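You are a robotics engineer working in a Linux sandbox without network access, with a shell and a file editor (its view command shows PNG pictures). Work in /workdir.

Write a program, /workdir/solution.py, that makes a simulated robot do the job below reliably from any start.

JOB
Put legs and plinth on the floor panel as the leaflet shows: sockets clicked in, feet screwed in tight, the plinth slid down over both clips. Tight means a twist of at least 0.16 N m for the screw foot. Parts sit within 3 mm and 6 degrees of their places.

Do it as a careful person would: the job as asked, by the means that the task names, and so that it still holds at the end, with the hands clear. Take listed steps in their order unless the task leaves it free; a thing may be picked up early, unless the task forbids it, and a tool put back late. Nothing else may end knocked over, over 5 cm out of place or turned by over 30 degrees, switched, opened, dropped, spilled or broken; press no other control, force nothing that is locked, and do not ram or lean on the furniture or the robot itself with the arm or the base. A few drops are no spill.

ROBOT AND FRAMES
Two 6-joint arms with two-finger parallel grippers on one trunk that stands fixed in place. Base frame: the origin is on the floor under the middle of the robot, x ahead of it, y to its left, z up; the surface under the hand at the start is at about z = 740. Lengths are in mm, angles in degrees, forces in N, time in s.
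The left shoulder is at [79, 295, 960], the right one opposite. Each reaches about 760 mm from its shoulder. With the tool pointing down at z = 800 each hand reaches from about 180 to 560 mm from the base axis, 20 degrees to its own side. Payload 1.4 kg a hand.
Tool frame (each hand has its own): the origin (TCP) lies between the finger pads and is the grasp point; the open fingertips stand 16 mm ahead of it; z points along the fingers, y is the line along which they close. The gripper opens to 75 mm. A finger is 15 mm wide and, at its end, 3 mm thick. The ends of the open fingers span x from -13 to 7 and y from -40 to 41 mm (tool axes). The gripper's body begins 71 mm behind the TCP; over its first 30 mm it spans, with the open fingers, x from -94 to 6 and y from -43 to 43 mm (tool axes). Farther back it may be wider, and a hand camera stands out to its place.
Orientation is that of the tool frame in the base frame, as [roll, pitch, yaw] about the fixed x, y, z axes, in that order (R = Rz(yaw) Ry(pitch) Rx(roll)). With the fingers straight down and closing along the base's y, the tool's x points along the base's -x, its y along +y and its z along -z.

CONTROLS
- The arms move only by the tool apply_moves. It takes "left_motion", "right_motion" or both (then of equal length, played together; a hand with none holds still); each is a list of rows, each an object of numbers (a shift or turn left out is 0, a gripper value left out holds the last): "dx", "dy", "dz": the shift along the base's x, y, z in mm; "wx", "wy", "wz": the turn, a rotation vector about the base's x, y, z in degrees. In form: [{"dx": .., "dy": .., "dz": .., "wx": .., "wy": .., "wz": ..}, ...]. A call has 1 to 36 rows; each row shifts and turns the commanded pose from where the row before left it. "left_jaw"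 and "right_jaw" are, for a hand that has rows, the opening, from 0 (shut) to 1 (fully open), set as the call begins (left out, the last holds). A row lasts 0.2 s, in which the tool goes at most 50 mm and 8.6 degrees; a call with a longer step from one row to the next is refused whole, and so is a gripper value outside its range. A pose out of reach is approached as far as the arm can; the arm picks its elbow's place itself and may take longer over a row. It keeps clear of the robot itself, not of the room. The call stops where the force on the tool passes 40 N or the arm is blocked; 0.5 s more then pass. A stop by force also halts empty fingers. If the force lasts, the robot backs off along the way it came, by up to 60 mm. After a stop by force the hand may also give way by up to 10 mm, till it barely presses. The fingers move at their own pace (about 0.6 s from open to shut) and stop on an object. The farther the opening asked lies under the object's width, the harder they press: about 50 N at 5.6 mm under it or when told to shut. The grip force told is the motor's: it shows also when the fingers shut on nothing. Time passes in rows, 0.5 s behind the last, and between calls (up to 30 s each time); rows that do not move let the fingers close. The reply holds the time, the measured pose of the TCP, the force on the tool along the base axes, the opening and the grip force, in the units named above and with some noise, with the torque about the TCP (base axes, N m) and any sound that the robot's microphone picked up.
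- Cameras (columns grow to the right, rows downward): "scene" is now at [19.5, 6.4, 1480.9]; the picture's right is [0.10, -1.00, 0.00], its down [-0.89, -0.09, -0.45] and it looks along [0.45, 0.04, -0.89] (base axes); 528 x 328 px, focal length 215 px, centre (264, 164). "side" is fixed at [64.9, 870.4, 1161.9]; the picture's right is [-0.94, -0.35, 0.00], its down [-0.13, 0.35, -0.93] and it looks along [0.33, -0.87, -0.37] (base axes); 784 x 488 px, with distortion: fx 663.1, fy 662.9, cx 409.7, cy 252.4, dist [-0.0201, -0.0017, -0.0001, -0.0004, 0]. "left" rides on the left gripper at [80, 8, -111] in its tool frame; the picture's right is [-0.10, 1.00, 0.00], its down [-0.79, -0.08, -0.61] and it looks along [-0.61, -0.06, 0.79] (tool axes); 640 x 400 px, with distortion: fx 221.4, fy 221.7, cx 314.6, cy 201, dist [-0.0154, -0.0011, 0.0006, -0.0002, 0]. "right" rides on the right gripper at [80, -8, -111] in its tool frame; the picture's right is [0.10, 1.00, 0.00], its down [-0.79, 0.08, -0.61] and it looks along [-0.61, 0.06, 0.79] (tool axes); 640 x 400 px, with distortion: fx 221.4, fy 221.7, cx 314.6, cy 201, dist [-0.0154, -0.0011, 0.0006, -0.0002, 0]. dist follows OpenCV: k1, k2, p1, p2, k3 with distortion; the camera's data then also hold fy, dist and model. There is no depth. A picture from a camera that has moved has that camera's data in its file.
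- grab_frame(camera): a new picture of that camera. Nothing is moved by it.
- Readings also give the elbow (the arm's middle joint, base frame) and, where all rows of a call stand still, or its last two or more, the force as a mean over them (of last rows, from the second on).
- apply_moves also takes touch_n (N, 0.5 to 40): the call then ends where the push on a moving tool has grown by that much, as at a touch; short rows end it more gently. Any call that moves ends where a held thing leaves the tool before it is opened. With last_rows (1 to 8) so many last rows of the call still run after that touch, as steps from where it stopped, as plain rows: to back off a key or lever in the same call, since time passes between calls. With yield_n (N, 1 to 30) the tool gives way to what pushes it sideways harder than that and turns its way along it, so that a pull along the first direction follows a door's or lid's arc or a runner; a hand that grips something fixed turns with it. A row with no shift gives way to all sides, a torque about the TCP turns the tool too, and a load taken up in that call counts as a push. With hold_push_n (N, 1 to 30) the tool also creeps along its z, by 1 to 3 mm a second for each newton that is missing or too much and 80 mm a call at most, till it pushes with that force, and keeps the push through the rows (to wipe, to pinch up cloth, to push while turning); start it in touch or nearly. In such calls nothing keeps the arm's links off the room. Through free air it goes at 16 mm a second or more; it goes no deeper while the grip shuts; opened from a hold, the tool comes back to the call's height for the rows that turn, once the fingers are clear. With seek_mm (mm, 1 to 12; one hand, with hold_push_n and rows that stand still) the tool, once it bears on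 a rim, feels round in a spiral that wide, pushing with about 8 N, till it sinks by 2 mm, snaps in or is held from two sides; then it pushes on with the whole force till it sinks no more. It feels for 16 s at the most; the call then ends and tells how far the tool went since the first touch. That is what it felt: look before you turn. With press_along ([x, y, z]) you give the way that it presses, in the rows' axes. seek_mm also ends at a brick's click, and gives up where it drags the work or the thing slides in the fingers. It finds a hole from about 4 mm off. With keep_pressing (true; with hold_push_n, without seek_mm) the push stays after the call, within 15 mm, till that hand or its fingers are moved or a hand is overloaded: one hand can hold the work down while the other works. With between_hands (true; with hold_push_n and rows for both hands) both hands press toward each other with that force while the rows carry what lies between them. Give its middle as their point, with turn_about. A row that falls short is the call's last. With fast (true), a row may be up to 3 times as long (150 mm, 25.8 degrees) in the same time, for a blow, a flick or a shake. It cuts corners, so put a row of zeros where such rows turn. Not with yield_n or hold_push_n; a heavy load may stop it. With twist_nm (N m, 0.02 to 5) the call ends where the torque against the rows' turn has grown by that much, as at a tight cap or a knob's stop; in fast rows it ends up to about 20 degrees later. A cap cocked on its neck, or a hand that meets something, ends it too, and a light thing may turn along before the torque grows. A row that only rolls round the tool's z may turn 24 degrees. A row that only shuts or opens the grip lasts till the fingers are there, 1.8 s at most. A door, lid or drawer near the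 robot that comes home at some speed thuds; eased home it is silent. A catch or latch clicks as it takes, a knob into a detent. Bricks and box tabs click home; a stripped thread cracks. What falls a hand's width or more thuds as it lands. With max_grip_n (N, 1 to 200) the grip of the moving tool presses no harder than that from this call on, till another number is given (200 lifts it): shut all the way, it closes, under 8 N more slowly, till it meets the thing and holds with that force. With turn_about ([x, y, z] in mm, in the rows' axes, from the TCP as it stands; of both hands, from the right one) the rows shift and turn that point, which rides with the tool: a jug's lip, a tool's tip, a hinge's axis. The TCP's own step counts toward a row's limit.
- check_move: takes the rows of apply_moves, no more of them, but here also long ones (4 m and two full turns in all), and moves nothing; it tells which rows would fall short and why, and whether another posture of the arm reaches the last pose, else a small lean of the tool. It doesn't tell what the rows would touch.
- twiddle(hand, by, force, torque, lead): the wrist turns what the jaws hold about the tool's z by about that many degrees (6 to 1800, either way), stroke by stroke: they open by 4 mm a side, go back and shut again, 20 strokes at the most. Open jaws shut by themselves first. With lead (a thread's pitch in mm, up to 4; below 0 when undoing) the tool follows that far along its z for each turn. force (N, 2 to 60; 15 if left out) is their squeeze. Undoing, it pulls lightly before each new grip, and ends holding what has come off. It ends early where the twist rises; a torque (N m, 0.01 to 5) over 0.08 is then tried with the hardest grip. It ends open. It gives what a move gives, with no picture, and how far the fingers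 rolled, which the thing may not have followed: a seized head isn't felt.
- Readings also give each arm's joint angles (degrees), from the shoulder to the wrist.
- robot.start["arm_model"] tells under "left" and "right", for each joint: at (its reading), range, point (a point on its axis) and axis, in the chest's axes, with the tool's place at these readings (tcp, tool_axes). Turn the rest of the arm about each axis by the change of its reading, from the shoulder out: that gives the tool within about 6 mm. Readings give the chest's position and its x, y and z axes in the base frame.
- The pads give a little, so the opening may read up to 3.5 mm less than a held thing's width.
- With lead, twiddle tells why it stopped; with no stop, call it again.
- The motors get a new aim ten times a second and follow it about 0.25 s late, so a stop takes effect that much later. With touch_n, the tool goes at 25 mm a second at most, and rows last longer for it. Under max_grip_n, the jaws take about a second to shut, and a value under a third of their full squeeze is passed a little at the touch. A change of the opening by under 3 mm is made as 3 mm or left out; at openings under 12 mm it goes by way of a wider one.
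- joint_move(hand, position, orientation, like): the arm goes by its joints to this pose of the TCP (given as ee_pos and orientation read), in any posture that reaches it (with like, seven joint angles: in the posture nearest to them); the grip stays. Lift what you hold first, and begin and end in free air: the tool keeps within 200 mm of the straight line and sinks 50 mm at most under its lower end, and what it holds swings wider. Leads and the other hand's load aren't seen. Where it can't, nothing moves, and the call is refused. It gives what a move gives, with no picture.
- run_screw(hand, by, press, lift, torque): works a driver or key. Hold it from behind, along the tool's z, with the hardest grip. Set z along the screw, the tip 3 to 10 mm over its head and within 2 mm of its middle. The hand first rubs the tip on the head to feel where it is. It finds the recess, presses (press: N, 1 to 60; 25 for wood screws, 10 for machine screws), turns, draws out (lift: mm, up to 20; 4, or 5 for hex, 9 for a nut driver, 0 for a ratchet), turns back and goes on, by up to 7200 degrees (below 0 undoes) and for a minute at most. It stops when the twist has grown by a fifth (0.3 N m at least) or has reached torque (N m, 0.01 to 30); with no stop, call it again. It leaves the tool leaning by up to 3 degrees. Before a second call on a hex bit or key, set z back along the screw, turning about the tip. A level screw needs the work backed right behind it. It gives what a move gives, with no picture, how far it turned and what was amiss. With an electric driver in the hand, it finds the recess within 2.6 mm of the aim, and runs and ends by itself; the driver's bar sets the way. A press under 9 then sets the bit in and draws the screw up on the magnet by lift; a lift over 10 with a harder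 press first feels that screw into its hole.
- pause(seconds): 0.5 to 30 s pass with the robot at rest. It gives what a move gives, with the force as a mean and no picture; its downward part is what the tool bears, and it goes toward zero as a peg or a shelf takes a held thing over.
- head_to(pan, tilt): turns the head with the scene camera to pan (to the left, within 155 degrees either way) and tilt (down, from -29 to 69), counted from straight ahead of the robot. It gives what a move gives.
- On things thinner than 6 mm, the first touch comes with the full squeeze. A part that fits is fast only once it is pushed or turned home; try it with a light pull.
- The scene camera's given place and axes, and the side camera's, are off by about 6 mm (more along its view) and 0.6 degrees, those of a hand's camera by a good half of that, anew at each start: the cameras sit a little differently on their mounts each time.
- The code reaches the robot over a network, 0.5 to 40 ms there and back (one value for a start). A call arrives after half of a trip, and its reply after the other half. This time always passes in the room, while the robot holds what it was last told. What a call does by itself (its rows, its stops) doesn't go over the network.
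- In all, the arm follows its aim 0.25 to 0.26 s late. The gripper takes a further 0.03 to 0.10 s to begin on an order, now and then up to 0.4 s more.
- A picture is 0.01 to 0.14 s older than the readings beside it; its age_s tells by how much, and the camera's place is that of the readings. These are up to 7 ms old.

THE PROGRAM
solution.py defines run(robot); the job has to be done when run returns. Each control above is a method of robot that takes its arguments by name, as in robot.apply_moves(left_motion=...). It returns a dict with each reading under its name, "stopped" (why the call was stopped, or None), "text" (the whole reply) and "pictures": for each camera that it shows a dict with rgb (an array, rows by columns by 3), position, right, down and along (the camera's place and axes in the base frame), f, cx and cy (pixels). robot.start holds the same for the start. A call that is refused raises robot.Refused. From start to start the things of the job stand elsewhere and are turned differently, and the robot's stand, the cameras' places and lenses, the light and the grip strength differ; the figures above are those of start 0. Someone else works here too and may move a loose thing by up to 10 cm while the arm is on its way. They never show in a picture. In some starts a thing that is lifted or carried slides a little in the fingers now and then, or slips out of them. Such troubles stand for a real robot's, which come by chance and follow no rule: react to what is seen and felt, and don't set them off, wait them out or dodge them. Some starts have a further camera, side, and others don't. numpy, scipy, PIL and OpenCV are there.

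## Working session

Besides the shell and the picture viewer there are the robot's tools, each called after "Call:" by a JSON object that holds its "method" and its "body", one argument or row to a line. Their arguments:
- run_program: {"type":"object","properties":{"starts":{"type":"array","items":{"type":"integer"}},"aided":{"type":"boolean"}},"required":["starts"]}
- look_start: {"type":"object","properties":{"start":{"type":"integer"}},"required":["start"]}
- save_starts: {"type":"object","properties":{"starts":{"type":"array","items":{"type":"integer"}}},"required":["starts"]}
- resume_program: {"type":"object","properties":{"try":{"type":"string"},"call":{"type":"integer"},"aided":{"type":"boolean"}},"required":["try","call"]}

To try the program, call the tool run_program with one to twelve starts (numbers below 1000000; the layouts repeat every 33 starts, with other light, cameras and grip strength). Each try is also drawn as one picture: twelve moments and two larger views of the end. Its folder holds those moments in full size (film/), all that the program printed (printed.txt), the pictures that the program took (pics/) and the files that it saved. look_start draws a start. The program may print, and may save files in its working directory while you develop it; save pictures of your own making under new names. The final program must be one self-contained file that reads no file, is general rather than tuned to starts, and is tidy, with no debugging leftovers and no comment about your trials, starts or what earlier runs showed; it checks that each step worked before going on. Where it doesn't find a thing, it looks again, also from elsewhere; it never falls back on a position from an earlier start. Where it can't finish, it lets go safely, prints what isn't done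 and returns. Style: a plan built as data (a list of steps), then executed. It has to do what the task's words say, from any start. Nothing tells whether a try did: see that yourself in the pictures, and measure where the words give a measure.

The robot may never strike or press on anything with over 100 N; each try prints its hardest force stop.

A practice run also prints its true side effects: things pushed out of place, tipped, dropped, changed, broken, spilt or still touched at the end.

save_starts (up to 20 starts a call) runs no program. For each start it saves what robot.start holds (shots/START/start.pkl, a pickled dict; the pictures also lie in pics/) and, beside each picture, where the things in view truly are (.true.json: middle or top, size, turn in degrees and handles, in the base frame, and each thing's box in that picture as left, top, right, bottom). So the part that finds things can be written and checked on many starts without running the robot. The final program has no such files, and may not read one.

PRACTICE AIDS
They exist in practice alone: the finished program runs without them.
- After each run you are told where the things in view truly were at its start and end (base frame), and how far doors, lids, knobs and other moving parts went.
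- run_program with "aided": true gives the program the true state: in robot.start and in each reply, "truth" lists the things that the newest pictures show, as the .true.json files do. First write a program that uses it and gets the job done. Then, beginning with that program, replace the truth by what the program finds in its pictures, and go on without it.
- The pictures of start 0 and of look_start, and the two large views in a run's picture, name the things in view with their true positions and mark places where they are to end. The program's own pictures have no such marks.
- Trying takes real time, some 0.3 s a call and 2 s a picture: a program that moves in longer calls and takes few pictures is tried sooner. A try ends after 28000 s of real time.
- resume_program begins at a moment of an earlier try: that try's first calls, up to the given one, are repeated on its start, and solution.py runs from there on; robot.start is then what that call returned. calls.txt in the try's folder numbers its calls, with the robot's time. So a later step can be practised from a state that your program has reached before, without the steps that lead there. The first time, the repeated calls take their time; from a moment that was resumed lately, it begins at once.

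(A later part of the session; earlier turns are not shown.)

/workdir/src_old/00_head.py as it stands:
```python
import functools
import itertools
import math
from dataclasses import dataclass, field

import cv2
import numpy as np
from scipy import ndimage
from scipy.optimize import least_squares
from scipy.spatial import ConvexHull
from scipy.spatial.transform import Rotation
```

```bash
cd /workdir; wc -l src/*.py; ls runs | tail -20; cat mk.sh; cat ed.py; cat lg.sh
```

```text
    13 src/00_head.py
   150 src/10_geometry.py
   113 src/20_parts.py
   135 src/25_kinematics.py
   150 src/30_vision.py
   115 src/40_arm.py
   129 src/45_room.py
   134 src/50_calibration.py
   195 src/55_finding.py
   164 src/60_grasps.py
   272 src/65_bench.py
   186 src/70_holding.py
   179 src/75_fitting.py
   116 src/78_screwing.py
    88 src/80_plan.py
  2139 total
027_start32
028_start32
029_start0
029_start1
029_start13
029_start15
029_start17
029_start2
029_start23
029_start26
029_start4
029_start6
029_start8
029_start9
030_start0
030_start13
030_start2
030_start4
030_start5
030_start8
#!/bin/bash
cd /workdir; (for f in src/*.py; do cat $f; echo; echo; done; cat harness.py "$@") > solution.py; python3 -m py_compile solution.py
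def sub(f,a,b,n=1):
    f='/workdir/src/'+f if not f.startswith('/') and f[0].isdigit() else f
    s=open(f).read(); assert s.count(a)>=1,(f,a); assert n==0 or s.count(a)==n,(f,a,s.count(a)); open(f,'w').write(s.replace(a,b))
#!/bin/bash
# lg.sh START [RUN]
d=$(ls -d /workdir/runs/${2:-*}_start$1 | tail -1); sed 's/\([^ ]\)  */\1 /g; s/\[ /[/g; s/ \]/]/g; s/-0\. /0 /g; s/\. / /g; s/\.\]/]/g' $d/log.txt
```

```bash
cd /workdir; cat src/00_head.py src/10_geometry.py src/20_parts.py src/25_kinematics.py
```

```text
import contextlib
import functools
import itertools
import math
from collections.abc import Callable
from dataclasses import dataclass

import cv2
import numpy as np
from scipy import ndimage
from scipy.optimize import least_squares
from scipy.spatial import ConvexHull
from scipy.spatial.transform import Rotation
# ---------------------------------------------------------------- geometry

UP = np.array([0.0, 0.0, 1.0])


def turn(vector):
    """Rotation matrix of a rotation vector in degrees."""
    return cv2.Rodrigues(np.radians(np.array(vector, float)))[0]


def turn_of(matrix):
    """Rotation vector, in degrees, of a rotation matrix or a pose."""
    return np.degrees(Rotation.from_matrix(matrix[:3, :3]).as_rotvec())


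def pose(place=(0, 0, 0), rotation=(0, 0, 0)):
    """4x4 pose from a place and a rotation matrix or vector."""
    result = np.eye(4)
    result[:3, :3] = turn(rotation) if np.ndim(rotation) == 1 else rotation
    result[:3, 3] = place
    return result


def yawed(degrees):
    return pose(rotation=(0, 0, degrees))


def inverse(p):
    return np.linalg.inv(p)


def carry(p, points):
    """Points of the frame p (or of each of many frames), in the frame that p is given in."""
    origin = p[:3, 3] if p.ndim == 2 else p[..., None, :3, 3]
    return np.asarray(points, float) @ np.swapaxes(p[..., :3, :3], -1, -2) + origin


def nudged(p, step):
    """p shifted by step[:3] and turned about its origin by step[3:], in world axes (also for many steps)."""
    step = np.asarray(step, float)
    result = np.broadcast_to(p, (*step.shape[:-1], 4, 4)).copy()
    result[..., :3, :3] = Rotation.from_rotvec(step[..., 3:], True).as_matrix() @ p[..., :3, :3]
    result[..., :3, 3] += step[..., :3]
    return result


def shifted(p, shift):
    result = p.copy()
    result[..., :3, 3] += shift
    return result


def raised(p, height):
    return shifted(p, UP * height)


def step_to(a, b):
    """The step with which nudged() takes a to b."""
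    return np.r_[b[:3, 3] - a[:3, 3], turn_of(b[:3, :3] @ a[:3, :3].T)]


def unit(vectors):
    return vectors / (np.linalg.norm(vectors, axis=-1, keepdims=True) + 1e-12)


def heading(vector):
    return math.degrees(math.atan2(vector[1], vector[0]))


def tilt_of(p):
    return math.degrees(math.acos(np.clip(p[2, 2], -1, 1)))


def wrapped(angle, period=360):
    return (angle + period / 2) % period - period / 2


def ring(radius, z, sides=40, phase=0.0):
    angles = np.radians(phase) + np.arange(sides) * 2 * np.pi / sides
    return np.c_[radius * np.cos(angles), radius * np.sin(angles), np.full(sides, z)]


def prism(radius, low, high, sides=40, phase=0.0):
    return np.r_[ring(radius, low, sides, phase), ring(radius, high, sides, phase)]


def box(xs, ys, zs):
    return np.array(list(itertools.product(xs, ys, zs)), float)


class Shape:
    """A union of convex solids, with the rims of its holes and points along all its edges."""

    def __init__(self, solids, rims=(), spacing=2.5):
        self.solids, self.rims, self.planes, lines = solids, rims, [], []
        for vertices in solids:
            hull = ConvexHull(vertices)
            self.planes.append(np.unique(hull.equations.round(6), axis=0))
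            for face, others in enumerate(hull.neighbors):
                for corner, other in enumerate(others):
                    first, second = hull.equations[[face, other], :3]
                    if face < other and first @ second < 0.9999:
                        ends = vertices[np.delete(hull.simplices[face], corner)]
                        lines.append((*ends, first, second, first @ second > 0.95))
        for loop, normal in rims:
            lines += [(a, b, normal, normal, False) for a, b in zip(loop, np.roll(loop, 1, 0))]
        rows = []
        for a, b, first, second, smooth in lines:
            length = np.linalg.norm(b - a)
            count = math.ceil(length / spacing)
            rows += [np.r_[a + (b - a) * (k + 0.5) / count, (b - a) / length, first, second,
                           smooth, length / count] for k in range(count)]
        rows = np.array(rows)
        self.points, self.tangents, self.first, self.second = np.split(rows[:, :12], 4, axis=1)
        self.smooth, self.lengths = rows[:, 12] > 0, rows[:, 13]
        self.corners = np.concatenate(solids)
        self.radius = np.linalg.norm(self.corners, axis=1).max()

    def hides(self, points, eye, margin):
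        """Which points the shape, grown by margin, hides from the eye (all in its own frame)."""
        hidden = np.zeros(len(points), bool)
        for planes in self.planes:
            near = points @ planes[:, :3].T + planes[:, 3] - margin
            slope = near - (planes[:, :3] @ eye + planes[:, 3] - margin) + 1e-9
            crossing = near / slope
            enter = np.where(slope > 0, crossing, 0).max(1)
            leave = np.where(slope < 0, crossing, 1).min(1)
            hidden |= np.maximum(enter, 0) < np.minimum(leave, 1)
        return hidden

    def distance(self, points):
        """Roughly how far the points (in its own frame) lie outside of the shape."""
        return np.min([(points @ p[:, :3].T + p[:, 3]).max(-1) for p in self.planes], axis=0)

    def edges_from(self, eye):
        """Indices of the edge points that can be seen from the eye."""
        sight = eye - self.points
        first, second = (sight * self.first).sum(1) > 0, (sight * self.second).sum(1) > 0
        chosen = np.flatnonzero(np.where(self.smooth, first ^ second, first | second))
        return chosen[~self.hides(self.points[chosen], eye, -0.15)]


def surface_points(vertices, spacing):
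    """Points on the faces of a convex solid, about that far apart."""
    hull, points = ConvexHull(vertices), []
    for a, b, c in vertices[hull.simplices]:
        count = math.ceil(2 * max(np.linalg.norm([b - a, c - a, c - b], axis=1)) / spacing)
        points += [a + (i * (b - a) + j * (c - a)) / count for i in range(count + 1) for j in range(count + 1 - i)]
    points = np.r_[vertices[hull.vertices], points]
    return points[np.unique((points / spacing).round(), axis=0, return_index=True)[1]]
# ---------------------------------------------------------------- the parts
# Each part's frame has its z axis up as the part is to end, and its origin on the face that seats.

TABLE_Z, TRAY_Z, PANEL_Z = 740.0, 749.5, 758.0
LEG_PLACES = ((-105, 80), (105, 80), (-105, -100), (105, -100))  # the first two: plinth side (+y)
PEG_OFFSETS = (-25, 25)
PEG_LENGTH, PLATE, BOSS_TOP = 10, 4, 25.3
HEX_LENGTH, TUBE_LENGTH = 18.5, 90
CLIP_HEIGHT, TAB_END = 14, 37
FOOT_HEIGHT, DISC = 42, 12
BOARD = 16

HOLES = np.array([(x, y + offset, 0) for x, y in LEG_PLACES for offset in PEG_OFFSETS], float)
PANEL = Shape([box((-149, 149), (-150, 150), (-18, 0))], [(ring(5, 0, 16) + hole, UP) for hole in HOLES], 5)
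SOCKET = Shape(
    [box((-26.5, 26.5), (-34.5, 34.5), (0.1, PLATE - 0.1)), prism(20.8, PLATE - 0.1, BOSS_TOP),
     *(prism(4.5, -PEG_LENGTH, 0, 24) + (0, y, 0) for y in PEG_OFFSETS)],
    [(ring(16.7, BOSS_TOP, 6, 30), UP)])
TUBE = Shape([prism(15, 0, HEX_LENGTH, 6, 30), prism(16.5, HEX_LENGTH, TUBE_LENGTH)], [(ring(12.3, TUBE_LENGTH), UP)])
CLIP = Shape(
    [prism(21, 0, CLIP_HEIGHT), box((-3.5, 3.5), (21, TAB_END - 3), (3, 11)),
     box((-10, 10), (TAB_END - 3, TAB_END), (0, CLIP_HEIGHT))],
    [(ring(16.8, CLIP_HEIGHT), UP), (ring(16.8, 0), -UP)])
FOOT = Shape([prism(27, FOOT_HEIGHT - DISC, FOOT_HEIGHT), prism(11, 0, FOOT_HEIGHT - DISC)])
PLINTH = Shape(
    [box((-149, 149), (0, BOARD), (0, 100)),
     *(box((x + side * 4.7, x + side * 14.7), (-9, 0), (21, 51)) for x in (-105, 105) for side in (-1, 1))], spacing=5)


@dataclass(eq=False)
class Kind:
    """A sort of part."""

    name: str
    shape: Shape
    count: int
    colour: str
    period: float  # it is the same again after this turn about its z axis
    rests: tuple  # (share, least, greatest) tilt of its z axis as it may lie about
    stands: tuple  # turns from upright in which it can be set down
    seat: float  # height of its origin over the panel when it has been put in
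    entry: float  # height over the seat at which it first meets what takes it
    weight: float = 0.3

    @property
    def middle(self):
        return (self.shape.corners.min(0) + self.shape.corners.max(0)) / 2

    @property
    def round(self):
        return self.period <= 60


UPRIGHT = (0, 0, 0)
SOCKETS = Kind("socket", SOCKET, 4, "dark", 180, ((4, 0, 4), (5, 8, 48), (1, 60, 110), (1, 176, 180)),
               ((0, 24, 0), (0, -24, 0)), 0, PEG_LENGTH)
TUBES = Kind("tube", TUBE, 4, "grey", 60, ((2, 0, 3), (4, 88, 92), (2, 10, 170), (1, 177, 180)),
             (UPRIGHT, (90, 0, 0), (0, 90, 0)), 6, 20)
CLIPS = Kind("clip", CLIP, 2, "orange", 360, ((1, 0, 3), (2, 3, 28)), (UPRIGHT,), 26, 70)
FEET = Kind("foot", FOOT, 4, "dark", 20, ((2, 0, 3), (2, 55, 70), (1, 177, 180)),
            (UPRIGHT, (62, 0, 0), (0, 62, 0)), 80, 16)
PLINTHS = Kind("plinth", PLINTH, 1, "blue", 360, ((1, 0, 2), (1, 88, 92)), (UPRIGHT,), 0, 27, weight=3.0)
KINDS = (SOCKETS, TUBES, CLIPS, FEET, PLINTHS)
THREAD_LENGTH, THREAD_TURN = 12, 1440


@dataclass(eq=False)
class Part:
    kind: Kind
    place: np.ndarray


@dataclass(eq=False)
class Slot:
    """A part's place on the panel. fast: the part in it has been clicked or screwed home; turned: by how far."""

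    name: str
    kind: Kind
    spot: tuple
    part: Part = None
    fast: bool = False
    turned: float = 0
    doubts: int = 0

    @property
    def done(self):
        return self.part is not None and (self.fast or self.kind is not FEET)

    def poses(self, panel):
        """The ways that a part can sit in it."""
        sunk = THREAD_LENGTH * self.turned / THREAD_TURN
        return [panel @ pose((*self.spot, self.kind.seat - sunk), (0, 0, yaw)) for yaw in range(0, 360, self.kind.period)]

    def nearest(self, panel, place):
        return min(self.poses(panel), key=lambda seat: abs(step_to(seat, place)[5]))

    def has_entered(self, panel, place):
        """Whether a part at that place has found its way in, though it may not be home."""
        step = step_to(self.nearest(panel, place), place)
        return np.hypot(*step[:2]) < 5 and step[2] < self.kind.entry - 2.5 and tilt_of(place) < 6

    def holds(self, seat, place, leeway=1.0):
        """Whether a part at that place is home."""
        limits = np.array([3, 3, 3, 4, 4, 180 if self.kind.round else 4])
        return bool((np.abs(step_to(seat, place)) < leeway * limits).all())


@functools.cache
def panel_with(slots):
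    """The panel and the parts in these slots as one shape."""
    things = [(PANEL, pose()), *((slot.kind.shape, slot.poses(pose())[0]) for slot in slots)]
    return Shape([carry(place, solid) for shape, place in things for solid in shape.solids],
                 [(carry(place, loop), normal) for shape, place in things for loop, normal in shape.rims], 4)
# ---------------------------------------------------------------- the arms' build

JOINT_LOW = np.array([-148, -88, 18, -88, 2, -118.0])
JOINT_HIGH = np.array([173, 118, 175, 88, 178, 118.0])
UPPER_ARM, FOREARM, WRIST_LINK = 264, (245, 60), 74
STIFFNESS = np.array([80, 80, 80, 10, 10, 10.0])  # N m per radian
WRIST_IN_TOOL = np.array([-44, 0, -166.25])
DOWN = pose(rotation=(0, 180, 0))

FINGER_TIP = np.r_[box((-4, 6), (0, 3), (16,)), box((-25, 6), (0, 8), (-10,))]
FINGER = np.r_[box((-4, 6), (0, 3), (16,)), box((-46, 6), (0, 19), (-35,)), box((-50, 6), (0, 26), (-50, -62))]
FINGER_BACK = np.r_[box((-46,), (0, 19), (-35,)), box((-94, -46), (0, 26), (-50, -66))]
PALM = box((-94, 8), (-45, 45), (-105, -68))
WRIST = box((-84, -4), (-40, 40), (-140, -105))
CAMERA_STALK = box((0, 97), (-24, 24), (-135, -94))


def pointing(yaw=0.0, pitch=0.0, roll=0.0):
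    """Turn of a tool that points down, then leans sideways by roll and toward its yaw by pitch."""
    return yawed(yaw) @ pose(rotation=(0, -pitch, 0)) @ pose(rotation=(roll, 0, 0)) @ DOWN


def both_fingers(points, opening):
    one = points + (0, opening / 2, 0)
    return [one, one * (1, -1, 1)]


@functools.cache
def hand_shape(opening):
    return Shape([*both_fingers(FINGER, opening), *both_fingers(FINGER_BACK, opening), PALM, WRIST], spacing=50)


def link_poses(side, joints):
    """For joint readings (n x 6): the tool's poses, and the places of shoulder, elbow and both wrist joints."""
    q = np.atleast_2d(joints)
    azimuth = np.radians(-side * q[:, 0])
    outward = np.c_[np.cos(azimuth), np.sin(azimuth), np.zeros(len(q))]

    def link(out, up, lean):
        cos, sin = np.cos(np.radians(lean))[:, None], np.sin(np.radians(lean))[:, None]
        return outward * (out * cos + up * sin) + UP * (up * cos - out * sin)

    lean = q[:, 1:4].sum(1) - 180
    shoulder = (60, 300 * side, 960) + 20 * outward
    elbow = shoulder + link(0, UPPER_ARM, q[:, 1])
    knuckle = elbow + link(*FOREARM, q[:, 1] + q[:, 2] - 90)
    wrist = knuckle + link(0, -WRIST_LINK, lean)
    angles = np.c_[-side * q[:, 0], lean, side * (q[:, 4] - 90)]
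    axes = Rotation.from_euler("ZYX", angles, True) * Rotation.from_rotvec(np.outer(side * q[:, 5], UP), True)
    tool = np.tile(np.eye(4), (len(q), 1, 1))
    tool[:, :3, :3] = axes.as_matrix() @ DOWN[:3, :3]
    tool[:, :3, 3] = wrist - tool[:, :3, :3] @ WRIST_IN_TOOL
    return tool, np.stack([shoulder, elbow, knuckle, wrist], 1)


def read_pose(side, joints):
    """The tool's pose as the robot reckons it from the joint readings."""
    tool = link_poses(side, joints)[0]
    return tool if np.ndim(joints) == 2 else tool[0]


def read_joints(side, tool):
    """The inverse of read_pose. Out of reach, the elbow's angle comes out under its limit."""
    x, y, z = np.moveaxis(tool[..., :3, 3] + tool[..., :3, :3] @ WRIST_IN_TOOL - (60, 300 * side, 960), -1, 0)
    azimuth = np.arctan2(y, x)
    axes = tool[..., :3, :3] @ DOWN[:3, :3]
    cos, sin = np.cos(azimuth)[..., None], np.sin(azimuth)[..., None]
    out, across = cos * axes[..., 0, :] + sin * axes[..., 1, :], cos * axes[..., 1, :] - sin * axes[..., 0, :]
    lean = np.arctan2(out[..., 2], axes[..., 2, 2])
    roll, spin = np.arcsin(np.clip(-across[..., 2], -1, 1)), np.arctan2(across[..., 0], across[..., 1])
    x, z = np.hypot(x, y) - 20 + WRIST_LINK * np.sin(lean), z + WRIST_LINK * np.cos(lean)
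    span, forearm = np.hypot(x, z), np.hypot(*FOREARM)

    def corner(a, b, opposite):
        return np.arccos(np.clip((a ** 2 + b ** 2 - opposite ** 2) / (2 * a * b), -1, 1))

    shoulder = np.pi / 2 - np.arctan2(z, x) - corner(span, UPPER_ARM, forearm)
    elbow = np.pi - corner(UPPER_ARM, forearm, span) + math.atan2(FOREARM[1], FOREARM[0])
    return np.degrees(np.stack([-side * azimuth, shoulder, elbow, lean + np.pi - shoulder - elbow,
                                np.pi / 2 + side * roll, side * spin], -1))


def joint_room(joints):
    """Degrees left to the nearest joint limit."""
    return np.minimum(joints - JOINT_LOW, JOINT_HIGH - joints).min(-1)


class Build:
    """One arm as it truly is. Its errors: joint zeros (6), the camera's place and turn (6),
    the base's lean and place (5), and how much more than usual four joints give under weight."""

    SPREAD = np.array([1, 1, 1, 3, 3, 3, 4, 4, 4, 0.5, 0.5, 0.5, 1, 1, 10, 10, 10, 0.03, 0.06, 0.2, 0.2])
    USUAL_GIVE = np.array([0.05, 0.12, 0.33, 0.25])

    def __init__(self, side, stated_mount, errors=np.zeros(len(SPREAD))):
        self.side, self.stated_mount, self.errors = side, stated_mount, errors
        self.mount = nudged(stated_mount, errors[6:12])
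        foot = np.array([60, 300 * side, 900.0])
        self.stand = pose(foot + errors[14:17], (*errors[12:14], 0)) @ pose(-foot)

    def with_errors(self, errors):
        return Build(self.side, self.stated_mount, errors)

    def offsets(self, joints):
        """What the joints' true angles have over their readings."""
        _, shoulder, elbow, pitch, roll, _ = np.radians(np.moveaxis(joints, -1, 0))
        lean = shoulder + elbow + pitch
        at_wrist = np.sin(lean) * (0.97 + 0.63 * np.sin(roll))
        at_elbow = at_wrist + 5.1 * np.sin(shoulder + elbow - 0.24)
        torques = np.stack([at_elbow + 8.5 * np.sin(shoulder), at_elbow, at_wrist,
                            -0.63 * np.cos(roll) * np.cos(lean)], -1)
        result = np.zeros_like(joints) + self.errors[:6]
        result[..., 1:5] += torques * (self.USUAL_GIVE + self.errors[17:]) + 0.12 * np.tanh(torques / 0.08)
        return result

    def tool(self, joints):
        return self.stand @ read_pose(self.side, joints + self.offsets(joints))

    def camera(self, joints):
        return self.tool(joints) @ self.mount

    def joints(self, tool):
        true = read_joints(self.side, inverse(self.stand) @ tool)
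        return true - self.offsets(true - self.offsets(true - self.errors[:6]))

    def links(self, joints):
        tool, places = link_poses(self.side, joints + self.offsets(joints))
        return self.stand @ tool, carry(self.stand, places)

    def strain(self, joints, point, force, torque=(0, 0, 0)):
        """By how much the joints' aims must lead for the tool to exert a force (at a point) and a torque."""
        tool = self.tool(joints)
        moment = np.cross(point - tool[:3, 3], force) / 1000 + torque
        steps = np.array([step_to(tool, moved) for moved in self.tool(joints + 0.1 * np.eye(6))]) / 0.1
        return np.degrees((np.degrees(steps[:, :3]) @ force / 1000 + steps[:, 3:] @ moment) / STIFFNESS)
```

```bash
cd /workdir; cat src/30_vision.py src/40_arm.py
```

```text
# ---------------------------------------------------------------- vision

VIEW_SLACK = 1.0  # px by which pictures from different postures are likely to disagree


def sample(image, pixels):
    """Bilinear values of an image at an array of pixel places."""
    flat = pixels.reshape(-1, 2).astype(np.float32)
    count = len(flat)
    flat = np.resize(flat, (count // 1024 + 1, 1024, 2))
    values = cv2.remap(image, flat, None, cv2.INTER_LINEAR, borderMode=cv2.BORDER_REPLICATE)
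    return values.reshape(-1, *image.shape[2:])[:count].reshape(*pixels.shape[:-1], *image.shape[2:])


class View:
    """One picture with its camera, and the things that stand in the way of its view."""

    def __init__(self, picture):
        self.image = cv2.GaussianBlur(picture["rgb"].astype(np.float32), (0, 0), 0.6)
        self.focal = np.array([picture["f"], picture.get("fy", picture["f"])])
        self.centre = np.array([picture["cx"], picture["cy"]])
        self.radial = np.array(picture.get("dist", (0, 0)))[:2]
        self.skew = np.array(picture.get("dist", (0, 0, 0, 0)))[2:4]
        left, _, right = np.linalg.svd(np.array([picture[k] for k in ("right", "down", "along")]).T)
        self.stated = pose(picture["position"], left @ right)
        self.camera = self.stated
        self.covers = []

    def project(self, points):
        local = (points - self.camera[:3, 3]) @ self.camera[:3, :3]
        flat = np.clip(local[..., :2] / np.maximum(local[..., 2:], 1.0), -3, 3)
        square = (flat ** 2).sum(-1, keepdims=True)
        bent = flat * (1 + self.radial[0] * square + self.radial[1] * square ** 2)
        bent += 2 * flat * (flat @ self.skew[::-1])[..., None] + square * self.skew[::-1]
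        return bent * self.focal + self.centre

    def inside(self, pixels, border=3):
        size = np.array(self.image.shape[1::-1])
        return ((pixels > border) & (pixels < size - 1 - border)).all(-1)

    def hidden(self, points, others=()):
        hidden = np.zeros(len(points), bool)
        for shape, place in [*self.covers, *others]:
            back = inverse(place)
            hidden |= shape.hides(carry(back, points), carry(back, self.camera[:3, 3]), 1.0)
        return hidden

    def open_edges(self, shape, place, others=()):
        """Indices of the shape's edge points that this picture should show."""
        chosen = shape.edges_from(carry(inverse(place), self.camera[:3, 3]))
        points = carry(place, shape.points[chosen])
        shown = self.inside(self.project(points))
        return chosen[shown][~self.hidden(points[shown], others)]

    def match_edges(self, shape, place, chosen, reach, shift):
        """For edge points, drawn with a shift (px): the offset to the picture's nearest edge, its strength (0 to 1),
        how the offset changes with a step of the pose and with the shift, and the points' weights."""
        points = carry(place, shape.points[chosen])
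        pixels = self.project(points)
        along = self.project(points + shape.tangents[chosen] @ place[:3, :3].T) - pixels
        weights = np.minimum(1, np.linalg.norm(along, axis=1) * shape.lengths[chosen] / 3)
        along = unit(along)
        across = along[:, ::-1] * (1, -1)
        offsets = np.arange(-reach - 1, reach + 1.1, 0.5)
        grid = (pixels + shift)[:, None] + offsets[:, None] * across[:, None]
        profile = sum(sample(self.image, grid + s * along[:, None]) for s in (-1.5, 0, 1.5)) / 3
        slope = np.linalg.norm(profile[:, 2:] - profile[:, :-2], axis=2)
        level = profile[:, 1:-1].mean(2)
        slope, left, right, offsets = slope[:, 1:-1], slope[:, :-2], slope[:, 2:], offsets[2:-2]
        strength = slope ** 2 / (slope ** 2 + (3 + 0.07 * level[:, 1:-1]) ** 2)
        strength *= (slope >= left) & (slope > right)
        best = (np.arange(len(points)), (strength * np.exp(-0.7 * (offsets / reach) ** 2)).argmax(1))
        bend = np.maximum(2 * slope[best] - left[best] - right[best], 1e-3)
        found = offsets[best[1]] + np.clip(0.25 * (right[best] - left[best]) / bend, -0.25, 0.25)
        push = np.stack([((self.project(points + axis) - pixels) * across).sum(1) for axis in np.eye(3)], 1)
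        jacobian = np.c_[push, np.radians(np.cross(points - place[:3, 3], push))]
        return found, strength[best], jacobian, across, weights


@dataclass
class Fit:
    place: np.ndarray
    support: float
    information: np.ndarray
    seen: float


def doubt(slack, frame=np.eye(4), lever=(0, 0, 0)):
    """Covariance of a pose that is off by so many mm and degrees (two numbers or six) in a frame's axes.

    lever: from the point that it turns about to its origin."""
    axes = np.kron(np.eye(2), frame[:3, :3])
    axes[:3, 3:] = np.radians(np.cross(frame[:3, :3].T, lever)).T
    return axes * np.repeat(slack, 6 // len(slack)) ** 2.0 @ axes.T


def fit_edges(shape, start, views, slack=(10, 10), reaches=(6, 5, 4, 3, 2, 2), others=(), anchor=None, edges=None):
    """Move a shape till its edges lie on those in the pictures.

    slack: how far it is likely to lie from anchor or start (see doubt), or a covariance."""
    anchor = start if anchor is None else anchor
    prior = np.eye(6 + 2 * len(views)) / (VIEW_SLACK if len(views) > 1 else 0.01) ** 2
    prior[:6, :6] = np.linalg.inv(slack if np.ndim(slack) == 2 else doubt(slack))
    place, shifts = start, np.zeros((len(views), 2))
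    for index, reach in enumerate(reaches):
        if index % 3 == 0:
            shown = edges or [view.open_edges(shape, place, others) for view in views]
        matches = [view.match_edges(shape, place, some, reach, shift)
                   for view, some, shift in zip(views, shown, shifts) if len(some)]
        if not matches:
            return Fit(start, 0.0, np.zeros((6, 6)), 0.0)
        found, strength, jacobian, across, weights = (np.concatenate(m) for m in zip(*matches))
        owners = np.repeat(np.eye(len(views)), [len(some) for some in shown], axis=0)
        jacobian = np.c_[jacobian, (owners[..., None] * across[:, None]).reshape(len(found), -1)]
        step, pull = np.zeros(len(prior)), prior @ np.r_[step_to(place, anchor), -shifts.ravel()]
        for scale in (0.5, 0.3, 0.2):
            miss = (found - jacobian @ step) / (scale * reach)
            trust = weights * strength / (1 + miss ** 2) ** 1.5
            information = jacobian.T * trust @ jacobian
            step = np.linalg.solve(information + prior, jacobian.T @ (trust * found) + pull)
        place, shifts = nudged(place, step[:6]), shifts + step[6:].reshape(-1, 2)
    support = weights @ (strength * np.exp(-((found - jacobian @ step) / 0.8) ** 2)) / weights.sum()
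    return Fit(place, support, information[:6, :6], weights.sum())


def locate(shape, guess, views, covariance, others=(), tries=30):
    """The best of many fits that start from all about a guess."""
    weight = np.linalg.inv(covariance)

    def merit(fit):
        step = step_to(guess, fit.place)
        return fit.support - 0.004 * step @ weight @ step

    edges = [view.open_edges(shape, guess, others) for view in views]
    steps = np.random.default_rng(0).multivariate_normal(np.zeros(6), covariance, tries)
    fits = [fit_edges(shape, start, views, covariance, (5, 4, 3, 2), anchor=guess, edges=edges)
            for start in [guess, *nudged(guess, steps)]]
    fits = sorted(fits, key=merit)[-3:]
    return max((fit_edges(shape, f.place, views, covariance, (3, 2, 2, 2), others, guess) for f in fits), key=merit)


def scatter_search(score, start, covariance, count=400, rounds=4, keep=5):
    """Poses about start that score best, by ever narrower random draws about the best so far."""
    random = np.random.default_rng(0)
    steps = np.zeros((1, 6))
    for level in range(rounds):
        draws = random.multivariate_normal(np.zeros(6), covariance * 0.25 ** level, count)
        steps = np.r_[steps, steps[np.arange(count) % len(steps)] + draws]
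        steps = steps[np.argsort(-score(nudged(start, steps)))[:max(keep, count // 12 // 2 ** level)]]
    return nudged(start, steps[:keep])
# ---------------------------------------------------------------- moving an arm

FULL_OPENING = 75.0
ROW_KEYS = ("dx", "dy", "dz", "wx", "wy", "wz")


class Setback(Exception):
    """Something didn't go as planned; another look and another go may mend it."""


class Stopped(Setback):
    """The robot ended a move early."""


def rows_needed(a, b, mm, degrees):
    step = step_to(a, b)
    return max(1, math.ceil(np.linalg.norm(step[:3]) / mm), math.ceil(np.linalg.norm(step[3:]) / degrees))


def between(a, b, count):
    """Poses on the straight way from a (left out) to b."""
    return nudged(a, np.outer(np.arange(1, count + 1) / count, step_to(a, b)))


def eased(start, path):
    """The path with a gentle start and end, and a moment at rest."""
    path = np.r_[[start], path]
    count = len(path) - 1
    times = [0.3, *np.arange(0.9, count - 0.9), count - 0.55, count - 0.15, count, count]
    return np.array([np.interp(times, range(count + 1), column) for column in path.T]).T


class Arm:
    """One arm. joints is where it has got to, aim where it was last told to go."""

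    def __init__(self, robot, name, side):
        self.robot, self.name, self.side, self.sounds = robot, name, side, []
        self.note(robot.start)
        stated_camera = View(robot.start["pictures"][name]).stated
        self.build = Build(side, inverse(read_pose(side, self.joints)) @ stated_camera)
        self.aim = self.joints
        self.white = None  # the panel's colour in its camera

    def note(self, reply):
        def value(key):
            return np.array(reply[f"{self.name}_{key}"], float)

        axes = Rotation.from_euler("xyz", value("orientation"), True).as_matrix()
        self.joints = read_joints(self.side, pose(value("ee_pos"), axes))
        self.opening, self.force, self.torque = float(value("opening")), value("force"), value("torque")
        self.sounds += [reply["heard"]] if reply.get("heard") else []
        self.reply = reply

    @property
    def tool(self):
        return self.build.tool(self.joints)

    @property
    def aimed(self):
        return self.build.tool(self.aim)

    def play(self, path, opening=None, **options):
        """Send the aim through a list of joint readings, one to a row."""
        if joint_room(np.array(path)).min() < -12:
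            raise Setback(f"the {self.name} arm can't reach that far")
        if opening is not None:
            options[f"{self.name}_jaw"] = float(np.clip(opening / FULL_OPENING, 0, 1))
        for first in range(0, len(path), 36):
            piece = np.clip(path[first:first + 36], JOINT_LOW - 0.5, JOINT_HIGH + 0.5)
            poses = read_pose(self.side, np.r_[[self.aim], piece])
            rows = []
            for a, b in zip(poses, poses[1:]):
                count = rows_needed(a, b, *np.multiply((48, 8.3), 3 if options.get("fast") else 1))
                rows += [dict(zip(ROW_KEYS, (step_to(a, b) / count).round(4).tolist()))] * count
            for start in range(0, len(rows), 36):
                self.note(self.robot.apply_moves(**{f"{self.name}_motion": rows[start:start + 36]}, **options))
                if self.reply["stopped"] or "out of reach" in self.reply["text"]:
                    self.aim = self.joints
                    raise Stopped(f"the {self.name} arm was stopped: {self.reply['stopped'] or 'out of reach'}")
            self.aim = piece[-1]

    def straight(self, goal, mm=25, degrees=6):
        """The path on which the aim goes straight to a tool pose."""
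        return self.build.joints(between(self.aimed, goal, rows_needed(self.aimed, goal, mm, degrees)))

    def line(self, goal, mm=25, degrees=6, **options):
        self.play(eased(self.aim, self.straight(goal, mm, degrees)), **options)

    def settle(self, goal, tolerance=1.0, tries=3):
        """In free air, take out what sag and friction have left between the tool and its goal."""
        for _ in range(tries):
            if np.linalg.norm(step_to(self.tool, goal) * (1, 1, 0.5, 1, 1, 1)) < tolerance:
                break
            self.play([self.aim + self.build.joints(goal) - self.joints])

    def relax(self):
        """Take all push off the tool."""
        self.play(np.linspace(self.aim, self.joints, 2 + int(np.abs(self.aim - self.joints).max() / 2.5))[1:])
        self.play([self.joints])

    def set_fingers(self, opening, **options):
        self.play([self.aim], opening, **options)

    def look(self):
        view = View(self.robot.grab_frame(camera=self.name)["pictures"][self.name])
        view.joints = read_joints(self.side, view.stated @ inverse(self.build.stated_mount))
        view.arm, view.opening = self, self.opening
        self.joints = view.joints
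        return self.place_camera(view)

    def place_camera(self, view):
        view.camera = self.build.camera(view.joints)
        view.tool = self.build.tool(view.joints)
        view.covers = [(hand_shape(round(view.opening)), view.tool)]
        return view
```

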